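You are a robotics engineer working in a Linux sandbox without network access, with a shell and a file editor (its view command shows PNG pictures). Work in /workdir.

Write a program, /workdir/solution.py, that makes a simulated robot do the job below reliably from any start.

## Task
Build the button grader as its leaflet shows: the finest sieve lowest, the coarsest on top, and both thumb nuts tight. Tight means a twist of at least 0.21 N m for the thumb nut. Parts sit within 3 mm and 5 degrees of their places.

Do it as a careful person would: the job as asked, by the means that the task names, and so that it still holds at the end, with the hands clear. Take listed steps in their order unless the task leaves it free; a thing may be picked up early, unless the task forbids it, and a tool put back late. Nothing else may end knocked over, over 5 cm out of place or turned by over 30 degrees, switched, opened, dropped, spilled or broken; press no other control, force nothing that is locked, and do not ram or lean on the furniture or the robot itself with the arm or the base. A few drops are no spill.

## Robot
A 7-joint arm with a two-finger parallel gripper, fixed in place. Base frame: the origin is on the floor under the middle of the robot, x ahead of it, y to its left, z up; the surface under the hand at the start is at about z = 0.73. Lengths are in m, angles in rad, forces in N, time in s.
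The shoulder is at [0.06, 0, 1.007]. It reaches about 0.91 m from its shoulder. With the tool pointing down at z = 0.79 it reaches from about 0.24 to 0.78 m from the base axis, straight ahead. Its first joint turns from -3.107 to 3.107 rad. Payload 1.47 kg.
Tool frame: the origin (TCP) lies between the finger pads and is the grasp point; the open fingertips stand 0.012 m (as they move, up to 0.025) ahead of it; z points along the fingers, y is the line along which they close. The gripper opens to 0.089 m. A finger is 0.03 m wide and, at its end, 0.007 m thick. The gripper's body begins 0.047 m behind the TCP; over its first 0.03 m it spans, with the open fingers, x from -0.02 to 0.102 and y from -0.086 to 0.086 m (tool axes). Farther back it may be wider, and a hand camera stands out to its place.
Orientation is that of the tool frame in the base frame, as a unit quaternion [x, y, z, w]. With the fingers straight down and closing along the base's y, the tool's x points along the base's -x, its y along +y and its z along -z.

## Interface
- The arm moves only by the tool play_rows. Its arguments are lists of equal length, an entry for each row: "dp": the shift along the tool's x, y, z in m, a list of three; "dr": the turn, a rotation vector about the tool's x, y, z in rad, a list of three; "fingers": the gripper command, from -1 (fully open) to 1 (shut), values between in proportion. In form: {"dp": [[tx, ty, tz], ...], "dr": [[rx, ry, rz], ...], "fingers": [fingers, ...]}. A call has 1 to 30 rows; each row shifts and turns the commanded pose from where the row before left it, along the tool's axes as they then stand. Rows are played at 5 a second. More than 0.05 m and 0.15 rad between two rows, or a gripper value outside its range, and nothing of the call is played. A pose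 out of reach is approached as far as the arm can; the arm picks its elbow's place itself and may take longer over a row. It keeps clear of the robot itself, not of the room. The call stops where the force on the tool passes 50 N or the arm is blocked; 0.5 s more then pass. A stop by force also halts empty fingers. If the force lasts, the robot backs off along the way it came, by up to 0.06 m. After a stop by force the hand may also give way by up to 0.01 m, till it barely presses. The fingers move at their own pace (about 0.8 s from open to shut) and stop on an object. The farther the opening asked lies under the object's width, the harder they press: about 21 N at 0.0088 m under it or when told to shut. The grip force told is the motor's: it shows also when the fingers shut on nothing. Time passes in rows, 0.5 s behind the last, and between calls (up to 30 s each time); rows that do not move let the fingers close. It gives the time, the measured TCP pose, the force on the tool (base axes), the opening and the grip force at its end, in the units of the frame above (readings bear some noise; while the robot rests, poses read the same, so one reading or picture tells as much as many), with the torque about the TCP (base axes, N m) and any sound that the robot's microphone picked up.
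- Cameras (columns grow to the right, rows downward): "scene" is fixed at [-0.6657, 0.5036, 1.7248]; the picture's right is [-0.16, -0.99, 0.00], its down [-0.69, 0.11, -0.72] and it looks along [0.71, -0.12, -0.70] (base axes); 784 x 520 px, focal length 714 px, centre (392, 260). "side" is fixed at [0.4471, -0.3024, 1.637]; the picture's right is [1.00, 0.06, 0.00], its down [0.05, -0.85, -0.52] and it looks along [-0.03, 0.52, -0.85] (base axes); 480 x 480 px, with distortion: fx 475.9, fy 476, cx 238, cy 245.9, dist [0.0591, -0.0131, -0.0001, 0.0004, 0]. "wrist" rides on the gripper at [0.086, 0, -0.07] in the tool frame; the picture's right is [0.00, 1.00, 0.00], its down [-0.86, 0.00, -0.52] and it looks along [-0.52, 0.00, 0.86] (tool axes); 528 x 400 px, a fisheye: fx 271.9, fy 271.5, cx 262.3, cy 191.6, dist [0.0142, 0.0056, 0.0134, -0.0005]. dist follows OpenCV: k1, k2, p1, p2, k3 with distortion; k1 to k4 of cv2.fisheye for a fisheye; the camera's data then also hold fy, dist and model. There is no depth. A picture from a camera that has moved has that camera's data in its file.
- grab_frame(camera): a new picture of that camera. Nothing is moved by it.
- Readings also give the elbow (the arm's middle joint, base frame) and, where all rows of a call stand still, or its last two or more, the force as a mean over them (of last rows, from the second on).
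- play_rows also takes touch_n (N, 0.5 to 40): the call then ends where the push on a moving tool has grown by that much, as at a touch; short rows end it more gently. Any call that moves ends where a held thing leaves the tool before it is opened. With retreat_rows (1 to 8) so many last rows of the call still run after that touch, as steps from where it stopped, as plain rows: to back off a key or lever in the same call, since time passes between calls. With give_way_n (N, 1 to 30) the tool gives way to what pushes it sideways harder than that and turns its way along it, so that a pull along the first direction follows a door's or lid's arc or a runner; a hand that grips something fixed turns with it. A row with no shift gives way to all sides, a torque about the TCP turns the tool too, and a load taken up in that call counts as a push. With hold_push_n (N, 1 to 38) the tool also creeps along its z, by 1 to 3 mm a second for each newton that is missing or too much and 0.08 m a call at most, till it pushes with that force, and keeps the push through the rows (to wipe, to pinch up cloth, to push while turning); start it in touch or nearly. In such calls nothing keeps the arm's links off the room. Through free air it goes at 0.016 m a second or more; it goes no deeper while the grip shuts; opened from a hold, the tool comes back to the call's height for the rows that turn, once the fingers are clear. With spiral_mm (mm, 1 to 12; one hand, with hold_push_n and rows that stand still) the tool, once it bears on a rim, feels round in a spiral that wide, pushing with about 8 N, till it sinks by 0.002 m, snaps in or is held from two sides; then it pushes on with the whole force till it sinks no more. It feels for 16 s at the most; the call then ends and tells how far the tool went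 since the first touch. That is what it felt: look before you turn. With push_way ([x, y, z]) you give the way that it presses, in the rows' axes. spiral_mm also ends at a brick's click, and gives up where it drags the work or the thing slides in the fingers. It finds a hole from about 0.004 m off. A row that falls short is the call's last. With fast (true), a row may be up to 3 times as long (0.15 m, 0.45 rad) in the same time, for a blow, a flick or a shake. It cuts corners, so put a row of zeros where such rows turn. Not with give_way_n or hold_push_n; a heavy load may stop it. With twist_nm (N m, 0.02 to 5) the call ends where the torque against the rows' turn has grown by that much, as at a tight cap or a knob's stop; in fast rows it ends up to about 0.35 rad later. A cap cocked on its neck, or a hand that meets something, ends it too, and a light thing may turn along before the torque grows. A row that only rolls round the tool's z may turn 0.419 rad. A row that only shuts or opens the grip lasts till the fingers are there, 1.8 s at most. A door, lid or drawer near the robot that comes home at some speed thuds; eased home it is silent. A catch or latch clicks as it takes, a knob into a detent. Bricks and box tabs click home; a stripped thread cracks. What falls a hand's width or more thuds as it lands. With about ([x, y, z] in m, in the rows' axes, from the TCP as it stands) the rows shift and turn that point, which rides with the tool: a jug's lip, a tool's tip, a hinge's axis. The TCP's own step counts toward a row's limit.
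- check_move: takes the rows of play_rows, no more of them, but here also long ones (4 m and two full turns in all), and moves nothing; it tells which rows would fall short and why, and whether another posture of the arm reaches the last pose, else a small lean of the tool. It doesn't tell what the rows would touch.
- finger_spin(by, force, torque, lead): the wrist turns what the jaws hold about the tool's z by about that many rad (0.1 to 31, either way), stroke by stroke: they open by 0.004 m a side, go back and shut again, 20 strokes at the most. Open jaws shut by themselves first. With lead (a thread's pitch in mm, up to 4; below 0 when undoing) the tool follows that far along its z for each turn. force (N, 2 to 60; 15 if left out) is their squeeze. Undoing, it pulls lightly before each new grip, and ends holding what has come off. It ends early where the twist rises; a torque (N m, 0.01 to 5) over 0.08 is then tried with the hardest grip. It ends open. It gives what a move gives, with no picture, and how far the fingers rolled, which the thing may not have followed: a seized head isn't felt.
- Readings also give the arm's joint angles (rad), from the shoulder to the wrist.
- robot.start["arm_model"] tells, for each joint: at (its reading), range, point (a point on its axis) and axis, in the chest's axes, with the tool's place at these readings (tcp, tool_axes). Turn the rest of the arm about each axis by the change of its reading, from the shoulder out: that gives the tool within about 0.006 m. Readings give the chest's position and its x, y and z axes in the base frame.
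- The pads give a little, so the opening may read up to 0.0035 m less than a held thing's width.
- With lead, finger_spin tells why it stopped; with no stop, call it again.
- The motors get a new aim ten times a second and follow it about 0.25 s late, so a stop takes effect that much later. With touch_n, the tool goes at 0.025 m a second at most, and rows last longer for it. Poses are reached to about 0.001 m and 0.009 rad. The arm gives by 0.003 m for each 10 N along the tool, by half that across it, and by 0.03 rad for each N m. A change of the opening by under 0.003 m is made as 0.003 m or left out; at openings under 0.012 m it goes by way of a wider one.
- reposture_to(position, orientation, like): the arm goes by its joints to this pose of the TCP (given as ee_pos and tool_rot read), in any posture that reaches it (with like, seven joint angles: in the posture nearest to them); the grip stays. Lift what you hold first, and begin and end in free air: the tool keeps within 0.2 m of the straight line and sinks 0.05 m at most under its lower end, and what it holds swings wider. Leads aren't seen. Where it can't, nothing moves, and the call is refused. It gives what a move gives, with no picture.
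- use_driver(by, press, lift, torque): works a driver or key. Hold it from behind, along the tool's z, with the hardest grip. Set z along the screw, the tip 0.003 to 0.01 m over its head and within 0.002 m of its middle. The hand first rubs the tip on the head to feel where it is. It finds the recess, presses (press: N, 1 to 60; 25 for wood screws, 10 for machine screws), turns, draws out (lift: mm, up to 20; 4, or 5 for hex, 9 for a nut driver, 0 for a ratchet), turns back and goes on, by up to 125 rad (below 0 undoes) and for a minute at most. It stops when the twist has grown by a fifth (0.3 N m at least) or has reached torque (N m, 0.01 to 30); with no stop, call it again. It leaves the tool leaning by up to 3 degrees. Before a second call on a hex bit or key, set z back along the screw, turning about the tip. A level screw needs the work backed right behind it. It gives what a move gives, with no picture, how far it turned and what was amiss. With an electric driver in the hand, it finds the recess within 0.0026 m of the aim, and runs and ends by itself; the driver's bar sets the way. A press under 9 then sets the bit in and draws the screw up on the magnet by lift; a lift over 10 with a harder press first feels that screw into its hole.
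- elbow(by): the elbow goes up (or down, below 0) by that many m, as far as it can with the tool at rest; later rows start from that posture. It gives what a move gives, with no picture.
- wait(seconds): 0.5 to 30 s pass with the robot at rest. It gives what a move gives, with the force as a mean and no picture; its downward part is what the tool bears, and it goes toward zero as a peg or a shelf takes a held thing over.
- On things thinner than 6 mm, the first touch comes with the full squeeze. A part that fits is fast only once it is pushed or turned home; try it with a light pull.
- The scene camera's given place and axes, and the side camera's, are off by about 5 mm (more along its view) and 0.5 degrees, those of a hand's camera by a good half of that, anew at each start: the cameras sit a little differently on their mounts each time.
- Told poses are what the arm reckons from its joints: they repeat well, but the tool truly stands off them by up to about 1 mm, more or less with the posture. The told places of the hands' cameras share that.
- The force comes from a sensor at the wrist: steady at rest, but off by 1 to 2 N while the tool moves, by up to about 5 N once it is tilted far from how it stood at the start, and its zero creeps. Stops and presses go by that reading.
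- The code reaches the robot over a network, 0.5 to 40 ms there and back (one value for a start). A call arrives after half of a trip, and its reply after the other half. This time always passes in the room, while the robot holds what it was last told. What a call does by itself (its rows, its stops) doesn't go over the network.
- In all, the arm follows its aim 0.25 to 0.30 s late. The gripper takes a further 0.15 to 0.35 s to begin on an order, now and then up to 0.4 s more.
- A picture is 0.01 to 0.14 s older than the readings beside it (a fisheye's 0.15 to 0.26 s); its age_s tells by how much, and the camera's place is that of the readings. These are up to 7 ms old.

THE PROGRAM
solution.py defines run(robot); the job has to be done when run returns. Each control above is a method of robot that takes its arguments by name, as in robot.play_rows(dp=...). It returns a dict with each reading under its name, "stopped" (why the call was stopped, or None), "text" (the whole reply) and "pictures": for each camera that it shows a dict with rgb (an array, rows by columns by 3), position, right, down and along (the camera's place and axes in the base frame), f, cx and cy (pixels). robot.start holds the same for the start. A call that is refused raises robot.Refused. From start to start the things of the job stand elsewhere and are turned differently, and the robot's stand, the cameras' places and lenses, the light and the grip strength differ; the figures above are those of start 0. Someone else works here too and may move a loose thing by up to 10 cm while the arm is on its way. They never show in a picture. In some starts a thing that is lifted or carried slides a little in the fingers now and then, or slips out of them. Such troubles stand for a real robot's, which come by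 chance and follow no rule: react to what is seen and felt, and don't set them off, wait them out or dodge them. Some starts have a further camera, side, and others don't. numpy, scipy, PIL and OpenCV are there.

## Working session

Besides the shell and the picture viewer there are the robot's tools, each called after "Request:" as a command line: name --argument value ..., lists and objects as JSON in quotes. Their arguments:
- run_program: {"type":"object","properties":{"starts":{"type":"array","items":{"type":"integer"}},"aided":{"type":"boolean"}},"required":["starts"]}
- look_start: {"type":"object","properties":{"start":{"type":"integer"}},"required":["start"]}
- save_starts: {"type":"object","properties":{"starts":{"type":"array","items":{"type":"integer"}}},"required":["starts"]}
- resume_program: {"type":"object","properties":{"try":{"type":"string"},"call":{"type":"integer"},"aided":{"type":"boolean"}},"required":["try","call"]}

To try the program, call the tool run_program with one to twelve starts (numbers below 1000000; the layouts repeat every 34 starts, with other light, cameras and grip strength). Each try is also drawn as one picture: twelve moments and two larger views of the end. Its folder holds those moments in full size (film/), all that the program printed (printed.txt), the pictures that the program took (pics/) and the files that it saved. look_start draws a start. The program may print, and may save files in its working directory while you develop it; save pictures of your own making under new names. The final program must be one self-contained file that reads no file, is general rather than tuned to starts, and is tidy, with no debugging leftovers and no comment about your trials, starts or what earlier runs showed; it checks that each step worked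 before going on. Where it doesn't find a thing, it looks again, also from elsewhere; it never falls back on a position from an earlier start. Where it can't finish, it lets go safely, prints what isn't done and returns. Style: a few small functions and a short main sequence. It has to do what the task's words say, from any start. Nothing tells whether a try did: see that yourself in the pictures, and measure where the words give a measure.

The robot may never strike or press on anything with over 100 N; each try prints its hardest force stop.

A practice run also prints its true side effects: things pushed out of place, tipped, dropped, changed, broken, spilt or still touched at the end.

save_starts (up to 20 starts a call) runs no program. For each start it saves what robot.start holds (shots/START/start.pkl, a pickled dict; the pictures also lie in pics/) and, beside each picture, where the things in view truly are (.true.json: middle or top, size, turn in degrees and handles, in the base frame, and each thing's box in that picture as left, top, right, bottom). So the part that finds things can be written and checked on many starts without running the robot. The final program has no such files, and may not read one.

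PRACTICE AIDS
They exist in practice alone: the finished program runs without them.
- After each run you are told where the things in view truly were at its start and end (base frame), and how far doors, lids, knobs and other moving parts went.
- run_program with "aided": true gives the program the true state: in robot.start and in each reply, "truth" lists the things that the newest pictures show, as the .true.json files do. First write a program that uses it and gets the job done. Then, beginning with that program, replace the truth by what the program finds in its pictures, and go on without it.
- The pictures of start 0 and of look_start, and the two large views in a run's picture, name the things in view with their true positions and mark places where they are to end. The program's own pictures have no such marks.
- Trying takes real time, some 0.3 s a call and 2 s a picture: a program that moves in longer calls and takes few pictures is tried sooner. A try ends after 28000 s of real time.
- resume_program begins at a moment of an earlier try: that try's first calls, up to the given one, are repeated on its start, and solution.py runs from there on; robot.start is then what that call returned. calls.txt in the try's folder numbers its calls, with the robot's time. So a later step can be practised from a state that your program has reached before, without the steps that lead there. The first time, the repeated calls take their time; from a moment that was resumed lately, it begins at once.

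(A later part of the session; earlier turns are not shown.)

Request:
run_program --starts '[94,127,129,131,125,112,117,130,132,135]' --aided true

```text
start 94: the program ran to its end; ended at 1302 s after 609 calls; force stops 0; side effects: none; picture: runs/031_start94/film.png
truly, at the start (base frame, m): catch pan middle [0.791, 0.059, 0.753], turned 16.0 degrees; blue sieve middle [0.276, 0.301, 0.753], turned -44.0 degrees; green sieve middle [0.643, 0.17, 0.753], turned -45.0 degrees; yellow sieve middle [0.286, 0.527, 0.753], turned -45.0 degrees; orange sieve middle [0.498, 0.035, 0.753], turned -79.0 degrees; red sieve middle [0.382, 0.431, 0.753], turned -45.0 degrees; sieve cover middle [0.154, 0.453, 0.753], turned -143.0 degrees; clamp bar middle [0.385, 0.173, 0.758], turned -45.0 degrees; spacer collar middle [0.759, -0.073, 0.738], turned -16.0 degrees; spacer collar middle [0.672, -0.17, 0.738], turned -161.0 degrees; thumb nut middle [0.639, -0.037, 0.749], turned -89.0 degrees; thumb nut middle [0.735, -0.13, 0.74], turned 60.0 degrees; grader board middle [0.46, 0.247, 0.74], turned -45.0 degrees; grader base middle [0.495, 0.283, 0.846], turned -45.0 degrees
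truly, at the end (base frame, m): catch pan middle [0.495, 0.282, 0.769], turned 150.0 degrees; blue sieve middle [0.496, 0.282, 0.79], turned -46.0 degrees; green sieve middle [0.496, 0.283, 0.811], turned -45.0 degrees; yellow sieve middle [0.495, 0.283, 0.832], turned -45.0 degrees; orange sieve middle [0.495, 0.282, 0.853], turned -46.0 degrees; red sieve middle [0.495, 0.282, 0.874], turned -46.0 degrees; sieve cover middle [0.496, 0.283, 0.895], turned 173.0 degrees; clamp bar middle [0.496, 0.283, 0.917], turned -45.0 degrees; spacer collar middle [0.547, 0.23, 0.932], turned 42.0 degrees; spacer collar middle [0.443, 0.335, 0.932], turned -74.0 degrees; thumb nut middle [0.443, 0.335, 0.95], turned -67.0 degrees; thumb nut middle [0.547, 0.23, 0.95], turned 58.0 degrees; grader base middle [0.495, 0.283, 0.846], turned -45.0 degrees; grader board middle [0.46, 0.247, 0.74], turned -45.0 degrees; button grader leaflet middle [0.684, 0.479, 0.863], turned -55.0 degrees
catch pan: it has moved
catch pan: it isn't where it was seen; looking again
placed 12 calls 609 pics 132 cpu 143 t 1302.4

start 127: the program ran to its end; ended at 1057 s after 456 calls; force stops 0; side effects: none; picture: runs/031_start127/film.png
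truly, at the start (base frame, m): catch pan middle [0.812, 0.064, 0.752], turned 7.0 degrees; blue sieve middle [0.233, 0.355, 0.753], turned 45.0 degrees; green sieve middle [0.643, 0.24, 0.753], turned -45.0 degrees; yellow sieve middle [0.286, 0.598, 0.753], turned -45.0 degrees; orange sieve middle [0.516, 0.126, 0.753], turned 83.0 degrees; red sieve middle [0.382, 0.502, 0.753], turned -45.0 degrees; sieve cover middle [0.121, 0.514, 0.753], turned 54.0 degrees; clamp bar middle [0.385, 0.244, 0.758], turned -45.0 degrees; spacer collar middle [0.73, 0.006, 0.747], turned -105.0 degrees; spacer collar middle [0.657, -0.097, 0.738], turned -136.0 degrees; thumb nut middle [0.56, 0.016, 0.749], turned 135.0 degrees; thumb nut middle [0.657, 0.073, 0.749], turned 74.0 degrees
truly, at the end (base frame, m): catch pan middle [0.495, 0.353, 0.769], turned 78.0 degrees; blue sieve middle [0.495, 0.354, 0.79], turned -45.0 degrees; green sieve middle [0.495, 0.354, 0.811], turned -44.0 degrees; yellow sieve middle [0.495, 0.354, 0.832], turned -45.0 degrees; orange sieve middle [0.495, 0.355, 0.853], turned -44.0 degrees; red sieve middle [0.495, 0.354, 0.874], turned -45.0 degrees; sieve cover middle [0.495, 0.354, 0.895], turned 8.0 degrees; clamp bar middle [0.496, 0.354, 0.917], turned -45.0 degrees; spacer collar middle [0.547, 0.301, 0.932], turned -77.0 degrees; spacer collar middle [0.442, 0.406, 0.932], turned -47.0 degrees; thumb nut middle [0.547, 0.301, 0.95], turned 147.0 degrees; thumb nut middle [0.443, 0.406, 0.95], turned 98.0 degrees; grader base middle [0.495, 0.354, 0.846], turned -45.0 degrees; grader board middle [0.46, 0.318, 0.74], turned -45.0 degrees; button grader leaflet middle [0.648, 0.585, 0.863], turned -41.0 degrees
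placed 12 calls 456 pics 104 cpu 94 t 1057.1

start 129: the program ran to its end; ended at 1108 s after 486 calls; force stops 0; side effects: none; picture: runs/031_start129/film.png
truly, at the start (base frame, m): catch pan middle [0.699, 0.248, 0.751], turned -9.0 degrees; blue sieve middle [0.141, 0.379, 0.753], turned -146.0 degrees; green sieve middle [0.537, 0.276, 0.753], turned -45.0 degrees; yellow sieve middle [0.18, 0.633, 0.753], turned -45.0 degrees; orange sieve middle [0.401, 0.163, 0.753], turned -121.0 degrees; red sieve middle [0.276, 0.537, 0.753], turned -45.0 degrees; sieve cover middle [0.062, 0.513, 0.753], turned 172.0 degrees; clamp bar middle [0.279, 0.279, 0.758], turned -45.0 degrees; spacer collar middle [0.671, 0.035, 0.738], turned 86.0 degrees; spacer collar middle [0.517, 0.026, 0.747], turned 146.0 degrees; thumb nut middle [0.511, 0.11, 0.749], turned -108.0 degrees; thumb nut middle [0.569, 0.004, 0.749], turned 8.0 degrees; grader base middle [0.389, 0.389, 0.846], turned -45.0 degrees; grader board middle [0.354, 0.354, 0.74], turned -45.0 degrees; button grader leaflet middle [0.582, 0.561, 0.863], turned -47.0 degrees
truly, at the end (base frame, m): catch pan middle [0.388, 0.388, 0.769], turned -23.0 degrees; blue sieve middle [0.389, 0.389, 0.79], turned -46.0 degrees; green sieve middle [0.389, 0.388, 0.811], turned -45.0 degrees; yellow sieve middle [0.389, 0.388, 0.832], turned -45.0 degrees; orange sieve middle [0.388, 0.389, 0.853], turned -45.0 degrees; red sieve middle [0.388, 0.389, 0.874], turned -45.0 degrees; sieve cover middle [0.388, 0.389, 0.895], turned 127.0 degrees; clamp bar middle [0.388, 0.389, 0.917], turned -45.0 degrees; spacer collar middle [0.441, 0.336, 0.932], turned 174.0 degrees; spacer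 collar middle [0.337, 0.441, 0.932], turned -156.0 degrees; thumb nut middle [0.336, 0.441, 0.95], turned -79.0 degrees; thumb nut middle [0.441, 0.337, 0.95], turned 31.0 degrees; grader base middle [0.389, 0.389, 0.846], turned -45.0 degrees; grader board middle [0.354, 0.354, 0.74], turned -45.0 degrees; button grader leaflet middle [0.582, 0.561, 0.863], turned -47.0 degrees
placed 12 calls 486 pics 109 cpu 106 t 1108.4

start 131: the program ran to its end; ended at 120 s after 51 calls; force stops 0; side effects: none; picture: runs/031_start131/film.png
truly, at the start (base frame, m): catch pan middle [0.678, -0.097, 0.75], turned 143.0 degrees; blue sieve middle [0.205, 0.325, 0.753], turned 178.0 degrees; green sieve middle [0.608, 0.205, 0.753], turned -45.0 degrees; yellow sieve middle [0.185, 0.515, 0.753], turned 134.0 degrees; orange sieve middle [0.506, 0.103, 0.753], turned -45.0 degrees; red sieve middle [0.346, 0.467, 0.753], turned -45.0 degrees; sieve cover middle [0.088, 0.418, 0.753], turned -29.0 degrees; clamp bar middle [0.35, 0.209, 0.758], turned -45.0 degrees; spacer collar middle [0.749, -0.023, 0.738], turned -109.0 degrees; spacer collar middle [0.735, 0.027, 0.747], turned -119.0 degrees; thumb nut middle [0.6, -0.026, 0.749], turned 177.0 degrees; thumb nut middle [0.692, 0.239, 0.749], turned 126.0 degrees
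truly, at the end (base frame, m): catch pan middle [0.678, -0.097, 0.75], turned 143.0 degrees; blue sieve middle [0.205, 0.325, 0.753], turned 178.0 degrees; green sieve middle [0.608, 0.205, 0.753], turned -45.0 degrees; yellow sieve middle [0.185, 0.515, 0.753], turned 134.0 degrees; orange sieve middle [0.506, 0.103, 0.753], turned -45.0 degrees; red sieve middle [0.346, 0.467, 0.753], turned -45.0 degrees; sieve cover middle [0.088, 0.418, 0.753], turned -29.0 degrees; clamp bar middle [0.35, 0.209, 0.758], turned -45.0 degrees; spacer collar middle [0.749, -0.023, 0.738], turned -109.0 degrees; spacer collar middle [0.735, 0.027, 0.747], turned -119.0 degrees; thumb nut middle [0.6, -0.026, 0.749], turned 177.0 degrees; thumb nut middle [0.692, 0.239, 0.749], turned 126.0 degrees
the base isn't to be seen; looking again
the base isn't to be seen; looking again
the base isn't to be seen; looking again
the base isn't to be seen; looking again
Stopped, as the grader's base isn't to be found. Not done: catch pan, blue sieve, green sieve, yellow sieve, orange sieve, red sieve, cover, clamp bar, right collar, left collar, right thumb nut, left thumb nut
placed 0 calls 48 pics 18 cpu 39 t 119.6

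start 125: the program ran to its end; ended at 1186 s after 537 calls; force stops 0; side effects: none; picture: runs/031_start125/film.png
truly, at the start (base frame, m): catch pan middle [0.721, 0.204, 0.753], turned -40.0 degrees; blue sieve middle [0.173, 0.506, 0.753], turned -45.0 degrees; green sieve middle [0.537, 0.346, 0.753], turned -45.0 degrees; yellow sieve middle [0.18, 0.704, 0.753], turned -45.0 degrees; orange sieve middle [0.435, 0.244, 0.753], turned -45.0 degrees; red sieve middle [0.276, 0.608, 0.753], turned -45.0 degrees; sieve cover middle [-0.006, 0.567, 0.753], turned 18.0 degrees; clamp bar middle [0.279, 0.35, 0.758], turned -45.0 degrees; spacer collar middle [0.61, 0.161, 0.747], turned 50.0 degrees; spacer collar middle [0.675, 0.36, 0.738], turned -145.0 degrees; thumb nut middle [0.628, 0.089, 0.743], turned -70.0 degrees; thumb nut middle [0.707, 0.312, 0.742], turned 124.0 degrees; grader base middle [0.389, 0.46, 0.846], turned -45.0 degrees; grader board middle [0.354, 0.424, 0.74], turned -45.0 degrees; button grader leaflet middle [0.464, 0.724, 0.863], turned -47.0 degrees
truly, at the end (base frame, m): catch pan middle [0.388, 0.459, 0.769], turned -99.0 degrees; blue sieve middle [0.388, 0.459, 0.79], turned -45.0 degrees; green sieve middle [0.387, 0.458, 0.811], turned -44.0 degrees; yellow sieve middle [0.388, 0.458, 0.832], turned -45.0 degrees; orange sieve middle [0.388, 0.459, 0.853], turned -43.0 degrees; red sieve middle [0.388, 0.459, 0.874], turned -39.0 degrees; sieve cover middle [0.388, 0.459, 0.895], turned -11.0 degrees; clamp bar middle [0.387, 0.46, 0.917], turned -44.0 degrees; spacer collar middle [0.335, 0.511, 0.932], turned 95.0 degrees; spacer collar middle [0.441, 0.407, 0.932], turned -144.0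 degrees; thumb nut middle [0.441, 0.408, 0.95], turned 12.0 degrees; thumb nut middle [0.335, 0.511, 0.95], turned 140.0 degrees; grader base middle [0.388, 0.459, 0.846], turned -45.0 degrees; grader board middle [0.354, 0.424, 0.74], turned -45.0 degrees; button grader leaflet middle [0.464, 0.724, 0.863], turned -47.0 degrees
placed 12 calls 537 pics 116 cpu 101 t 1185.9

start 112: the program ran to its end; ended at 1271 s after 596 calls; force stops 0; side effects: none; picture: runs/031_start112/film.png
truly, at the start (base frame, m): catch pan middle [0.556, -0.512, 0.753], turned 98.0 degrees; blue sieve middle [0.403, 0.069, 0.753], turned -173.0 degrees; green sieve middle [0.525, -0.285, 0.753], turned -90.0 degrees; yellow sieve middle [0.525, 0.22, 0.753], turned -90.0 degrees; orange sieve middle [0.38, -0.285, 0.753], turned -90.0 degrees; red sieve middle [0.525, 0.085, 0.753], turned -90.0 degrees; sieve cover middle [0.331, 0.271, 0.753], turned 173.0 degrees; clamp bar middle [0.345, -0.1, 0.758], turned -90.0 degrees; spacer collar middle [0.318, -0.528, 0.743], turned -142.0 degrees; spacer collar middle [0.323, -0.361, 0.747], turned 172.0 degrees; thumb nut middle [0.446, -0.371, 0.749], turned -176.0 degrees; thumb nut middle [0.368, -0.508, 0.749], turned -56.0 degrees; grader base middle [0.5, -0.1, 0.846], turned -90.0 degrees; grader board middle [0.45, -0.1, 0.74], turned -90.0 degrees; button grader leaflet middle [0.755, -0.159, 0.863], turned -92.0 degrees
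truly, at the end (base frame, m): catch pan middle [0.5, -0.099, 0.769], turned 69.0 degrees; blue sieve middle [0.5, -0.099, 0.79], turned -90.0 degrees; green sieve middle [0.5, -0.1, 0.811], turned -91.0 degrees; yellow sieve middle [0.5, -0.1, 0.832], turned -89.0 degrees; orange sieve middle [0.499, -0.1, 0.853], turned -90.0 degrees; red sieve middle [0.5, -0.1, 0.874], turned -90.0 degrees; sieve cover middle [0.499, -0.1, 0.895], turned 113.0 degrees; clamp bar middle [0.501, -0.099, 0.917], turned -90.0 degrees; spacer collar middle [0.5, -0.025, 0.932], turned -74.0 degrees; spacer collar middle [0.5, -0.174, 0.932], turned -145.0 degrees; thumb nut middle [0.5, -0.026, 0.95], turned -156.0 degrees; thumb nut middle [0.5, -0.174, 0.95], turned -34.0 degrees; grader base middle [0.5, -0.1, 0.846], turned -90.0 degrees; grader board middle [0.45, -0.1, 0.74], turned -90.0 degrees; button grader leaflet middle [0.755, -0.159, 0.863], turned -92.0 degrees
red sieve: stopped in row 4: the held thing left the tool; the commanded pose is now the measured one
placed 12 calls 596 pics 129 cpu 130 t 1270.8

start 117: the program ran to its end; ended at 1238 s after 579 calls; force stops 0; side effects: none; picture: runs/031_start117/film.png
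truly, at the start (base frame, m): catch pan middle [0.671, 0.161, 0.753], turned 128.0 degrees; blue sieve middle [0.163, 0.419, 0.753], turned 140.0 degrees; green sieve middle [0.537, 0.276, 0.753], turned -45.0 degrees; yellow sieve middle [0.18, 0.633, 0.753], turned -45.0 degrees; orange sieve middle [0.438, 0.2, 0.753], turned 46.0 degrees; red sieve middle [0.276, 0.537, 0.753], turned -45.0 degrees; sieve cover middle [0.019, 0.531, 0.753], turned -67.0 degrees; clamp bar middle [0.279, 0.279, 0.758], turned -45.0 degrees; spacer collar middle [0.711, 0.264, 0.738], turned -15.0 degrees; spacer collar middle [0.661, 0.284, 0.743], turned -109.0 degrees; thumb nut middle [0.504, 0.045, 0.749], turned -163.0 degrees; thumb nut middle [0.653, 0.017, 0.74], turned 43.0 degrees; grader base middle [0.389, 0.389, 0.846], turned -45.0 degrees; grader board middle [0.354, 0.354, 0.74], turned -45.0 degrees
truly, at the end (base frame, m): catch pan middle [0.389, 0.388, 0.769], turned -113.0 degrees; blue sieve middle [0.389, 0.388, 0.79], turned -45.0 degrees; green sieve middle [0.389, 0.389, 0.811], turned -45.0 degrees; yellow sieve middle [0.389, 0.388, 0.832], turned -46.0 degrees; orange sieve middle [0.389, 0.39, 0.853], turned -46.0 degrees; red sieve middle [0.389, 0.39, 0.874], turned -46.0 degrees; sieve cover middle [0.389, 0.389, 0.895], turned -114.0 degrees; clamp bar middle [0.389, 0.388, 0.917], turned -45.0 degrees; spacer collar middle [0.441, 0.337, 0.932], turned 2.0 degrees; spacer collar middle [0.336, 0.441, 0.932], turned -137.0 degrees; thumb nut middle [0.441, 0.337, 0.95], turned -141.0 degrees; thumb nut middle [0.337, 0.441, 0.95], turned 110.0 degrees; grader base middle [0.389, 0.389, 0.846], turned -45.0 degrees; grader board middle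 [0.354, 0.354, 0.74], turned -45.0 degrees; button grader leaflet middle [0.577, 0.592, 0.863], turned -40.0 degrees
yellow sieve: stopped in row 5: the held thing left the tool; the commanded pose is now the measured one
placed 12 calls 579 pics 125 cpu 124 t 1238.0

start 130: the program ran to its end; ended at 1173 s after 527 calls; force stops 0; side effects: none; picture: runs/031_start130/film.png
truly, at the start (base frame, m): catch pan middle [0.8, 0.162, 0.753], turned -90.0 degrees; blue sieve middle [0.227, 0.414, 0.753], turned 54.0 degrees; green sieve middle [0.608, 0.276, 0.753], turned -45.0 degrees; yellow sieve middle [0.251, 0.633, 0.753], turned -45.0 degrees; orange sieve middle [0.48, 0.158, 0.753], turned -99.0 degrees; red sieve middle [0.346, 0.537, 0.753], turned -45.0 degrees; sieve cover middle [0.122, 0.534, 0.753], turned -150.0 degrees; clamp bar middle [0.35, 0.279, 0.758], turned -45.0 degrees; spacer collar middle [0.622, -0.055, 0.743], turned -96.0 degrees; spacer collar middle [0.706, 0.06, 0.747], turned -8.0 degrees; thumb nut middle [0.598, 0.105, 0.749], turned 19.0 degrees; thumb nut middle [0.666, 0.154, 0.749], turned 43.0 degrees
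truly, at the end (base frame, m): catch pan middle [0.46, 0.389, 0.769], turned -1.0 degrees; blue sieve middle [0.46, 0.389, 0.79], turned -45.0 degrees; green sieve middle [0.46, 0.388, 0.811], turned -45.0 degrees; yellow sieve middle [0.46, 0.388, 0.832], turned -45.0 degrees; orange sieve middle [0.46, 0.389, 0.853], turned -46.0 degrees; red sieve middle [0.46, 0.389, 0.874], turned -46.0 degrees; sieve cover middle [0.46, 0.388, 0.895], turned 165.0 degrees; clamp bar middle [0.46, 0.388, 0.917], turned 135.0 degrees; spacer collar middle [0.407, 0.441, 0.932], turned 2.0 degrees; spacer collar middle [0.511, 0.336, 0.932], turned 24.0 degrees; thumb nut middle [0.512, 0.336, 0.95], turned 14.0 degrees; thumb nut middle [0.407, 0.441, 0.95], turned 52.0 degrees; grader base middle [0.46, 0.389, 0.846], turned -45.0 degrees; grader board middle [0.424, 0.354, 0.74], turned -45.0 degrees; button grader leaflet middle [0.619, 0.602, 0.863], turned -45.0 degrees
blue sieve: it has moved
placed 12 calls 527 pics 119 cpu 108 t 1173.2

start 132: the program ran to its end; ended at 1292 s after 642 calls; force stops 0; side effects: none; picture: runs/031_start132/film.png
truly, at the start (base frame, m): catch pan middle [0.848, 0.1, 0.753], turned -31.0 degrees; blue sieve middle [0.313, 0.383, 0.753], turned 126.0 degrees; green sieve middle [0.714, 0.24, 0.753], turned -45.0 degrees; yellow sieve middle [0.357, 0.598, 0.753], turned -45.0 degrees; orange sieve middle [0.583, 0.093, 0.753], turned -125.0 degrees; red sieve middle [0.453, 0.502, 0.753], turned -45.0 degrees; sieve cover middle [0.182, 0.474, 0.753], turned 135.0 degrees; clamp bar middle [0.456, 0.244, 0.758], turned -45.0 degrees; spacer collar middle [0.861, 0.211, 0.747], turned -128.0 degrees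; spacer collar middle [0.683, 0.161, 0.747], turned -156.0 degrees; thumb nut middle [0.711, 0.116, 0.749], turned 168.0 degrees; thumb nut middle [0.645, -0.004, 0.749], turned 64.0 degrees; grader base middle [0.566, 0.354, 0.846], turned -45.0 degrees; grader board middle [0.53, 0.318, 0.74], turned -45.0 degrees; button grader leaflet middle [0.768, 0.493, 0.863], turned -43.0 degrees
truly, at the end (base frame, m): catch pan middle [0.566, 0.354, 0.769], turned -18.0 degrees; blue sieve middle [0.566, 0.354, 0.79], turned -45.0 degrees; green sieve middle [0.566, 0.353, 0.811], turned -45.0 degrees; yellow sieve middle [0.566, 0.354, 0.832], turned -46.0 degrees; orange sieve middle [0.566, 0.354, 0.853], turned -44.0 degrees; red sieve middle [0.566, 0.354, 0.874], turned -41.0 degrees; sieve cover middle [0.566, 0.354, 0.895], turned 90.0 degrees; clamp bar middle [0.566, 0.355, 0.917], turned -45.0 degrees; spacer collar middle [0.618, 0.301, 0.932], turned -71.0 degrees; spacer collar middle [0.514, 0.406, 0.932], turned -85.0 degrees; thumb nut middle [0.513, 0.406, 0.95], turned 176.0 degrees; thumb nut middle [0.618, 0.301, 0.95], turned 70.0 degrees; grader base middle [0.566, 0.354, 0.846], turned -45.0 degrees; grader board middle [0.53, 0.318, 0.74], turned -45.0 degrees; button grader leaflet middle [0.768, 0.493, 0.863], turned -43.0 degrees
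placed 12 calls 642 pics 126 cpu 116 t 1292.2

start 135: the program ran to its end; ended at 1347 s after 619 calls; force stops 0; side effects: none; picture: runs/031_start135/film.png
truly, at the start (base frame, m): catch pan middle [0.839, 0.187, 0.753], turned 145.0 degrees; blue sieve middle [0.278, 0.414, 0.753], turned -154.0 degrees; green sieve middle [0.679, 0.276, 0.753], turned -45.0 degrees; yellow sieve middle [0.322, 0.633, 0.753], turned -45.0 degrees; orange sieve middle [0.543, 0.153, 0.753], turned -24.0 degrees; red sieve middle [0.417, 0.537, 0.753], turned -45.0 degrees; sieve cover middle [0.172, 0.503, 0.753], turned -36.0 degrees; clamp bar middle [0.421, 0.279, 0.758], turned -45.0 degrees; spacer collar middle [0.61, 0.081, 0.747], turned -149.0 degrees; spacer collar middle [0.731, -0.003, 0.747], turned 99.0 degrees; thumb nut middle [0.762, 0.246, 0.749], turned -132.0 degrees; thumb nut middle [0.726, 0.095, 0.749], turned 116.0 degrees; grader board middle [0.495, 0.354, 0.74], turned -45.0 degrees; grader base middle [0.53, 0.389, 0.846], turned -45.0 degrees
truly, at the end (base frame, m): catch pan middle [0.53, 0.389, 0.769], turned 161.0 degrees; blue sieve middle [0.53, 0.389, 0.79], turned 162.0 degrees; green sieve middle [0.531, 0.389, 0.811], turned -45.0 degrees; yellow sieve middle [0.53, 0.389, 0.832], turned -49.0 degrees; orange sieve middle [0.53, 0.388, 0.853], turned -49.0 degrees; red sieve middle [0.53, 0.389, 0.874], turned -45.0 degrees; sieve cover middle [0.53, 0.39, 0.895], turned -64.0 degrees; clamp bar middle [0.53, 0.389, 0.917], turned -45.0 degrees; spacer collar middle [0.478, 0.441, 0.932], turned -118.0 degrees; spacer collar middle [0.583, 0.337, 0.932], turned 112.0 degrees; thumb nut middle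 [0.478, 0.441, 0.95], turned -119.0 degrees; thumb nut middle [0.583, 0.336, 0.95], turned 115.0 degrees; grader base middle [0.53, 0.389, 0.846], turned -45.0 degrees; grader board middle [0.495, 0.354, 0.74], turned -45.0 degrees; button grader leaflet middle [0.676, 0.616, 0.863], turned -52.0 degrees
blue sieve: stopped in row 7: the held thing left the tool; the commanded pose is now the measured one
right collar: the fingers didn't get it
right thumb nut: stopped in row 5: the held thing left the tool; the commanded pose is now the measured one
right thumb nut: stopped in row 6: the held thing left the tool; the commanded pose is now the measured one
placed 12 calls 619 pics 146 cpu 160 t 1347.3
```

```bash
cd /workdir/src; wc -l *.py; cat p1_base.py p2_vision.py
```

```text
  143 p1_base.py
  226 p2_vision.py
  179 p3_arm.py
  127 p4_world.py
  217 p5_find.py
  309 p6_handle.py
 1201 total
"""Builds the button grader: pan, sieves from fine to coarse, cover, clamp bar, collars and thumb nuts.

Things are found by matching their outlines to pictures of the wrist camera. Poses are 4 x 4 matrices in the base frame.
"""
import contextlib
import itertools

import cv2
import numpy as np
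from numpy.linalg import inv, norm
from scipy.spatial.transform import Rotation

X, Y, Z = np.eye(3)
MM, DEG = 0.001, np.pi / 180
ALONE = np.eye(4)
TABLE = 0.730
RANDOM = np.random.default_rng(0)


# ---------------------------------------------------------------- geometry

def pose(place=(0, 0, 0), turn=(0, 0, 0)):
    """One pose or many, from places and rotation vectors."""
    place, turn = np.broadcast_arrays(np.asarray(place, float), np.asarray(turn, float))
    frame = np.tile(np.eye(4), place.shape[:-1] + (1, 1))
    frame[..., :3, 3] = place
    frame[..., :3, :3] = Rotation.from_rotvec(turn.reshape(-1, 3).copy()).as_matrix().reshape(place.shape + (3,))
    return frame


def spin(angle, axis=Z):
    return pose(turn=np.multiply.outer(angle, axis))


def nudge(steps):
    return pose(steps[..., :3], steps[..., 3:6])


def at(frame):
    return frame[..., :3, 3]


def moved(frame, points):
    return points @ np.swapaxes(frame[..., :3, :3], -1, -2) + frame[..., None, :3, 3]


def grid(*axes):
    return np.stack(np.meshgrid(*axes, indexing="ij"), -1).reshape(-1, len(axes))


def wrap(angle):
    return (angle + np.pi) % (2 * np.pi) - np.pi


def ramp(value, zero, one):
    return np.clip((value - zero) / (one - zero), 0, 1)


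class Shape:
    """A rigid body of tubes (bore, radius, bottom, top, x) and boxes (half length, half width, bottom, top), in mm."""

    def __init__(self, tubes=(), boxes=()):
        self.tubes, self.boxes = np.reshape(tubes, (-1, 5)) * MM, np.reshape(boxes, (-1, 4)) * MM
        lines = []
        for bore, radius, bottom, top, x in self.tubes:
            for r, z in itertools.product([bore, radius] if bore else [radius], [bottom, top]):
                angle = np.linspace(0, 2 * np.pi, int(np.clip(r / MM * 2, 12, 40)) + 1)
                r /= np.cos(angle[1] / 2)
                lines.append(np.stack([x + r * np.cos(angle), r * np.sin(angle), z + 0 * angle], 1))
        for length, width, bottom, top in self.boxes:
            for a, b in itertools.combinations(grid([-length, length], [-width, width], [bottom, top]), 2):
                if np.count_nonzero(a != b) == 1:
                    lines.append(np.linspace(a, b, int(np.clip(norm(a - b) / (8 * MM), 2, 24)) + 1))
        self.points = np.vstack([(line[1:] + line[:-1]) / 2 for line in lines])
        self.steps = np.vstack([line[1:] - line[:-1] for line in lines])
        flanks = []
        for _, radius, bottom, top, x in self.tubes:
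            count = int(np.clip((top - bottom) / (4 * MM), 1, 12))
            step = (top - bottom) / count
            flanks += [(x, side * radius, bottom + (k + 0.5) * step, step) for k in range(count) for side in (-1, 1)]
        self.flanks = np.reshape(flanks, (-1, 4))
        self.size, self.dots = norm(self.points, axis=1).max(), np.pad(self.points, [(0, 0), (0, 1)])

    def outline(self, eyes):
        """For each eye: points on the creases and the silhouette, the edge's piece at each, and which are in sight."""
        x, radius, z, step = self.flanks.T
        dx, dy = eyes[:, :1] - x, eyes[:, 1:2]
        angle = np.arctan2(dy, dx) + np.arccos(np.clip(radius / np.hypot(dx, dy), -1, 1))
        flank = np.stack([x + radius * np.cos(angle), radius * np.sin(angle), z + 0 * angle], -1)
        points = np.concatenate([np.broadcast_to(self.points, (len(eyes),) + self.points.shape), flank], 1)
        steps = np.vstack([self.steps, np.outer(step, Z)])
        return points, steps, ~self.blocks(points, eyes[:, None])

    def blocks(self, points, eyes, skin=0.15 * MM):
        """Whether the body stands between the points and the eyes."""
        px, py, pz = np.moveaxis(points, -1, 0).astype(np.float32)
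        dx, dy, dz = np.moveaxis(eyes - points + 1e-9, -1, 0).astype(np.float32)

        def span(start, way, low, high):
            a, b = (float(low + skin) - start) / way, (float(high - skin) - start) / way
            return np.maximum(np.minimum(a, b), 0), np.maximum(a, b)

        blocked = np.zeros(dx.shape, bool)
        for bore, radius, bottom, top, x in self.tubes.tolist():
            first, last = span(pz, dz, bottom, top)
            nearest = np.clip(-((px - x) * dx + py * dy) / (dx * dx + dy * dy), first, last)
            entry, leaving, least = ((px - x + t * dx) ** 2 + (py + t * dy) ** 2 for t in (first, last, nearest))
            blocked |= (last > first) & (least < (radius - skin) ** 2) & (np.maximum(entry, leaving) > (bore + skin) ** 2)
        for length, width, bottom, top in self.boxes:
            first, last = zip(span(px, dx, -length, length), span(py, dy, -width, width), span(pz, dz, bottom, top))
            blocked |= np.min(last, 0) > np.max(first, 0)
        return blocked

    def distance(self, points):
        """From the body, with its bores filled, to the points; below zero inside."""
        x, y, z = np.moveaxis(points, -1, 0)
        solids = [(np.hypot(x - middle, y) - radius, bottom, top) for _, radius, bottom, top, middle in self.tubes]
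        solids += [(np.maximum(abs(x) - length, abs(y) - width), bottom, top) for length, width, bottom, top in self.boxes]
        gaps = [(aside, np.maximum(bottom - z, z - top)) for aside, bottom, top in solids]
        return np.min([np.where((a > 0) & (b > 0), np.hypot(a, b), np.maximum(a, b)) for a, b in gaps], 0)


# Origins: the middle of each loose part, the middle of the base's and the board's underside, the middle of the leaflet's foot.
POST = 74
RING = [(47.7, 50, -7, 14, 0), (41.6, 47.2, -14, -6, 0)]
SIEVE = Shape(RING)
PAN = Shape(RING + [(0, 46, -13, -12, 0)])
COVER = Shape([(0, 50, -7, -3.7, 0), (0, 47.2, -14, -7, 0), (0, 15.5, -3.7, 13.6, 0)])
BAR = Shape([(0, 4.4, 6.9, 7, x) for x in (-POST, POST)], [(90, 13, -7, 7)])
COLLAR = Shape([(4.6, 11, -8, 8, 0)])
NUT = Shape([(0, 14.6, -4.3, 9.2, 0), (4.4, 7.5, -10, -4.3, 0)])
BASE = Shape([(48, 53, 13.3, 20.3, 0)] + [(0, 7.5, 13.3, 171, x) for x in (-POST, POST)]
             + [(0, 4, 171, 214, x) for x in (-POST, POST)], [(95, 62.5, 0, 13.3)])
BOARD = Shape(boxes=[(420, 160, 0, 9)])
LEAFLET = Shape(boxes=[(210, 1, 6, 306)])
REST = Shape(boxes=[(7, 22, -19, -7)])


def fingertip(opening):
    """How far the fingertips stand ahead of the TCP."""
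    return np.interp(opening, [0, 0.018, 0.031, 0.044, 0.067, 0.089], [0.024, 0.025, 0.0245, 0.0234, 0.0192, 0.012])


# ---------------------------------------------------------------- vision

HUES = {"red": (2, 11, 0.4), "orange": (25, 8, 0.55), "yellow": (46, 8, 0.55), "green": (132, 22, 0.35),
        "blue": (220, 22, 0.35), "brass": (62, 34, 0.58)}  # hue, its range, least saturation


def sample(image, uv):
    flat = uv.reshape(-1, uv.shape[-2], 2).astype(np.float32)
    return cv2.remap(image, flat, None, cv2.INTER_LINEAR).reshape(uv.shape[:-1] + image.shape[2:])


class Picture:
    """A picture of the wrist camera. All share one correction of the camera's told place and one white balance."""

    correction = np.eye(4)
    balance = np.ones(3, np.float32)

    def __init__(self, data, hand, opening):
        self.lens, self.hand, self.fields = data, hand, {}
        self.rgb = cv2.GaussianBlur(data["rgb"].astype(np.float32), (0, 0), 0.6)
        axes = Rotation.from_matrix(np.column_stack([data["right"], data["down"], data["along"]]))
        self.told = pose(data["position"], axes.as_rotvec())
        free = np.zeros(self.rgb.shape[:2], np.uint8)
        cv2.circle(free, (round(data["cx"]), round(data["cy"])), 295, 1, -1)
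        free[345:] = 0
        for side, (thick, near, far) in itertools.product((-1, 1), [(7, 0, 20), (13, 17, 50), (60, 48, 90)]):
            corners = grid([-15, 15], [0, thick], [-far, -near]) * MM + [0, opening / 2, fingertip(opening)]
            uv = self.project(moved(hand, corners * [1, side, 1]))
            cv2.fillConvexPoly(free, cv2.convexHull(uv.round().astype(np.int32)), 0)
        self.free = cv2.erode(free, np.ones((7, 7)), borderValue=0).astype(np.float32)

    @property
    def camera(self):
        return self.told @ Picture.correction

    def project(self, points, frame=np.eye(4), camera=None):
        x, y, z = np.moveaxis(moved(inv(self.camera if camera is None else camera) @ frame, points), -1, 0)
        aside = np.hypot(x, y) + 1e-9
        angle = np.minimum(np.arctan2(aside, z), 1.5)
        scale = angle * np.polyval([*self.lens["dist"][::-1], 1], angle * angle) / aside
        return np.stack([self.lens["f"] * scale * x + self.lens["cx"], self.lens["fy"] * scale * y + self.lens["cy"]], -1)

    def tint(self, colour):
        """How well each pixel fits the colour, from 0 to 1."""
        if colour not in self.fields:
            rgb = self.rgb * Picture.balance
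            hue, saturation, value = np.moveaxis(cv2.cvtColor(rgb, cv2.COLOR_RGB2HSV), -1, 0)
            usual = float(np.median(rgb.min(2)[self.free > 0]))
            if colour in HUES:
                middle, spread, least = HUES[colour]
                fit = ramp(abs((hue - middle + 180) % 360 - 180), spread + 4, spread - 2) * ramp(saturation, least - 0.08, least + 0.08)
            elif colour == "white":
                fit = ramp(rgb.min(2) / usual, 1.0, 1.8) * ramp(saturation, 0.32, 0.22)
            else:
                fit = ramp(value / usual, 0.95, 0.7) * ramp(saturation, 0.4, 0.25)
            self.fields[colour] = (fit * self.free).astype(np.float32)
        return self.fields[colour]

    def edges(self, colour, blur):
        """The edges' normals as vectors of twice their angle, blurred; with a hue, only edges beside that hue."""
        if (colour, blur) not in self.fields:
            if blur:
                field = cv2.GaussianBlur(self.edges(colour, 0), (0, 0), blur) * (2.5 * blur)
            else:
                gx, gy = (cv2.Sobel(self.rgb, -1, *order) / 8 for order in [(1, 0), (0, 1)])
                strength = np.sqrt((gx * gx + gy * gy).mean(2)) + 1e-3
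                thin = cv2.Canny((gx * 8).astype(np.int16), (gy * 8).astype(np.int16), 8, 14, L2gradient=True) > 0
                weight = thin * self.free / (strength * (strength + 0.03 * float(np.median(self.rgb))))
                if colour in HUES:
                    weight *= cv2.dilate(self.tint(colour), np.ones((7, 7)))
                field = np.dstack([(gx * gx - gy * gy).mean(2), 2 * (gx * gy).mean(2)]) * weight[..., None]
            self.fields[colour, blur] = field
        return self.fields[colour, blur]

    def trace(self, shape, poses, screens=()):
        """The shape's outline at each pose: its points, their pixels and normals, and the length in sight at each."""
        points, steps, seen = shape.outline(moved(inv(poses), at(self.camera)[None])[:, 0])
        uv = self.project(points, poses)
        along = self.project(points + 0.1 * steps, poses) - uv
        length = norm(along, axis=-1) + 1e-9
        middle = at(poses).mean(0)
        sight = np.linspace(at(self.camera), middle, 30)
        cone = np.linspace(5 * MM, 5 * MM + shape.size + norm(at(poses) - middle, axis=1).max(), 30)
        for screen, place in screens:
            if (screen.distance(moved(inv(place), sight)) < cone).any():
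                seen &= ~screen.blocks(moved(inv(place) @ poses, points), at(inv(place) @ self.camera))
        return points, uv, along[..., ::-1] * [1, -1] / length[..., None], 10 * length * seen * (sample(self.free, uv) > 0.5)


def support(shape, colour, poses, pictures, blur=1.0, screens=()):
    """For each pose: the length of outline that lies on edges in the pictures, and the length in sight."""
    found = length = 0
    for picture in pictures:
        _, uv, normal, piece = picture.trace(shape, poses, screens)
        field, nx, ny = sample(picture.edges(colour, blur), uv), normal[..., 0], normal[..., 1]
        found = found + (piece * np.minimum(field[..., 0] * (nx * nx - ny * ny) + field[..., 1] * 2 * nx * ny, 1)).sum(1)
        length = length + piece.sum(1)
    return found, length


def search(shape, colour, guesses, spread, pictures, screens=(), rounds=14, coarse=4.0, offset=ALONE):
    """The place that explains the most edges, with the shape at the offset on it. Ever fewer guesses are varied ever less."""
    def scores(places, blur):
        found, length = support(shape, colour, places @ offset, pictures, blur, screens)
        return found - 0.2 * length

    places = np.array(guesses)
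    if len(places) > 300:
        score = np.concatenate([scores(batch, coarse) for batch in np.array_split(places, len(places) // 300)])
        places = places[np.argsort(-score)[:150]]
    for done in np.linspace(0, 1, rounds):
        blur = float(max(1, 2 ** round(np.log2(coarse) * (1 - 1.3 * done))))
        steps = RANDOM.normal(size=(len(places), max(200 // len(places), 6), 6)) * spread * 0.08 ** done
        steps[:, 0] = 0
        trials = places[:, None] @ nudge(steps * RANDOM.uniform(0.3, 1, steps.shape[:2] + (1,)))
        score = scores(trials.reshape(-1, 4, 4), blur).reshape(len(places), -1)
        kept = np.argsort(-score.max(1))[:max(2, int(len(places) * 0.8))]
        places = trials[kept, score.argmax(1)[kept]]
    return places[0]


def edge_offsets(picture, uv, normal, reach):
    """How far along each normal the nearest clear edge lies, and how far that is to be trusted."""
    along = np.arange(-reach - 1, reach + 1.1, 0.25)
    profile = sample(picture.rgb, uv[:, None] + normal[:, None] * along[:, None])
    slope = norm(profile[:, 6:] - profile[:, :-6], axis=2)
    before, middle, after, along = slope[:, :-2], slope[:, 1:-1], slope[:, 2:], along[4:-4]
    peaks = middle * (middle >= before) * (middle > after)
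    best = np.arange(len(uv)), np.argmax(peaks * np.exp(-2 * (along / reach) ** 2), 1)
    shift = 0.125 * (before - after)[best] / np.minimum((before - 2 * middle + after)[best], -1e-6)
    return along[best[1]] + shift, peaks[best] ** 2 / (peaks[best] ** 2 + 30 ** 2)


def polish(bodies, place, spread, pictures, screens=(), reach=2.0, calibrate=False):
    """Least squares of the outlines' distances to edges. The bodies are (shape, pose on the place) and move as one."""
    spread = np.r_[spread, np.repeat([4 * MM, 0.7 * DEG], 3) * calibrate]
    free = np.flatnonzero(spread)
    change, correction = np.zeros(12), Picture.correction
    for _ in range(6):
        tries = change + np.vstack([np.zeros(12), 1e-3 * np.diag(spread)[free]])
        places, corrections = place @ nudge(tries), correction @ nudge(tries[:, 6:])
        Picture.correction = corrections[0]
        matrix, pull = np.eye(len(free)), -change[free] / spread[free]
        for picture, (shape, offset) in itertools.product(pictures, bodies):
            others = [*screens, *((other, places[0] @ where) for other, where in bodies if where is not offset)]
            points, uv, normal, piece = (a[0] for a in picture.trace(shape, places[:1] @ offset, others))
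            seen = piece > 0.3
            if seen.any():
                miss, trust = edge_offsets(picture, uv[seen], normal[seen], reach)
                shifted = picture.project(points[seen], places[1:] @ offset, picture.told @ corrections[1:])
                slopes = ((shifted - uv[seen]) * normal[seen]).sum(2) / 1e-3
                weight = trust * np.minimum(piece[seen], 6) / 3 / (1 + (3 * miss / reach) ** 2) ** 2
                matrix, pull = matrix + slopes * weight @ slopes.T, pull + slopes @ (weight * miss)
        change[free] += np.linalg.solve(matrix, pull) * spread[free]
    return place @ nudge(change)


def blobs(colour, radii, pictures, frame, half, screens=()):
    """Places on the frame's plane where an annulus of the colour stands out from its surroundings, with their contrast."""
    cell = 2.5 * MM
    xs, ys = (np.arange(-h, h, cell) for h in half)
    points = moved(frame, grid(xs, ys, [0])).reshape(len(xs), len(ys), 3)
    total = seen = 0
    for picture in pictures:
        uv, eye = picture.project(points), at(picture.camera)
        tint, weight = sample(picture.tint(colour), uv), norm(points - eye, axis=2) ** -4
        lit = tint > 0.02
        for shape, place in screens:
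            local = moved(inv(place), points[lit])
            weight[lit] *= ~shape.blocks(local, at(inv(place) @ picture.camera)) & (shape.distance(local) > 3 * MM)
        total, seen = total + weight * tint, seen + weight * sample(picture.free, uv)
    inner, outer = radii
    span = np.arange(-round(1.7 * outer / cell) - 1, round(1.7 * outer / cell) + 2) * cell
    away = np.hypot(span, span[:, None])
    part, around = (away >= inner) & (away <= outer), (away > max(1.3 * outer, outer + 6 * MM)) & (away <= span[-1])
    sector = np.round(np.arctan2(span, span[:, None]) * 4 / np.pi) % 8
    masks = [part] + [around & (sector == k) for k in range(8)]
    inside, *beside = (cv2.filter2D(total / (seen + 1e-9), -1, mask / mask.sum()) for mask in masks)
    contrast = inside - np.sort(beside, 0)[-2:].mean(0)
    peaks = (contrast == cv2.dilate(contrast, (away <= 1.5 * outer).astype(np.uint8))) & (contrast > 0.08)
    return sorted(zip(contrast[peaks], points[peaks]), key=lambda peak: -peak[0])


def quality(shape, colour, place, pictures, screens=()):
    """The share of the outline that lies on edges."""
    found, length = support(shape, colour, place[None], pictures, 1.0, screens)
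    return found[0] / max(length[0], 40)


def mesh_turn(place, pictures):
    """By how much a sieve's wires are turned from the axes of its pose, within 45 degrees."""
    span = np.arange(-38, 38, 0.5) * MM
    points, angles, energy = grid(span, span, [-12 * MM]), np.arange(0, 180, 0.5) * DEG, 0
    for picture in pictures:
        uv = picture.project(points, place).reshape(len(span), len(span), 2)
        grey = sample(picture.rgb, uv).mean(2)
        wires = np.clip(grey - cv2.GaussianBlur(grey, (0, 0), 4), -25, 25) * sample(picture.free, uv)
        seen = (norm(points[:, :2], axis=1) < 38 * MM) & ~SIEVE.blocks(points, at(inv(place) @ picture.camera))
        strips = (np.stack([np.cos(angles), np.sin(angles)], 1) @ points[seen, :2].T / 0.0007 + 60).astype(int)
        energy = energy + np.array([(np.bincount(strip, wires.ravel()[seen]) ** 2).sum() for strip in strips])
    energy = energy.reshape(2, -1).sum(0)
    return wrap(4 * angles[np.argmax(sum(np.roll(energy, shift) for shift in range(-3, 4)))]) / 4


def label_turn(place, pictures, screens):
    """The quarter turn that brings the -y axis of a sieve's pose to its white label, or None while that is unseen."""
    def wall(middle, half):
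        angle, z = grid((middle + np.linspace(-half, half, 9)) * DEG, np.linspace(0, 7, 4) * MM).T
        return np.stack([0.05 * np.sin(angle), -0.05 * np.cos(angle), z], 1)

    colourful = np.ones(4)
    for quarter, picture in itertools.product(range(4), pictures):
        side = place @ spin(quarter * np.pi / 2)
        way = at(inv(side) @ picture.camera) + 0.05 * Y
        patches = np.array([wall(0, 14), wall(np.copysign(28, way[0]), 6)])
        uv = picture.project(patches, side)
        seen = sample(picture.free, uv) > 0.5
        for shape, where in screens:
            seen &= ~shape.blocks(moved(inv(where) @ side, patches), at(inv(where) @ picture.camera))
        if -way[1] > 0.2 * norm(way) and seen.mean(1).min() > 0.7:
            rgb = sample(picture.rgb, uv) * Picture.balance + 1
            label, beside = np.median(1 - rgb.min(2) / rgb.max(2), 1)
            colourful[quarter] = min(colourful[quarter], label / beside)
    return np.argmin(colourful) * np.pi / 2 if colourful.min() < 0.58 else None
```

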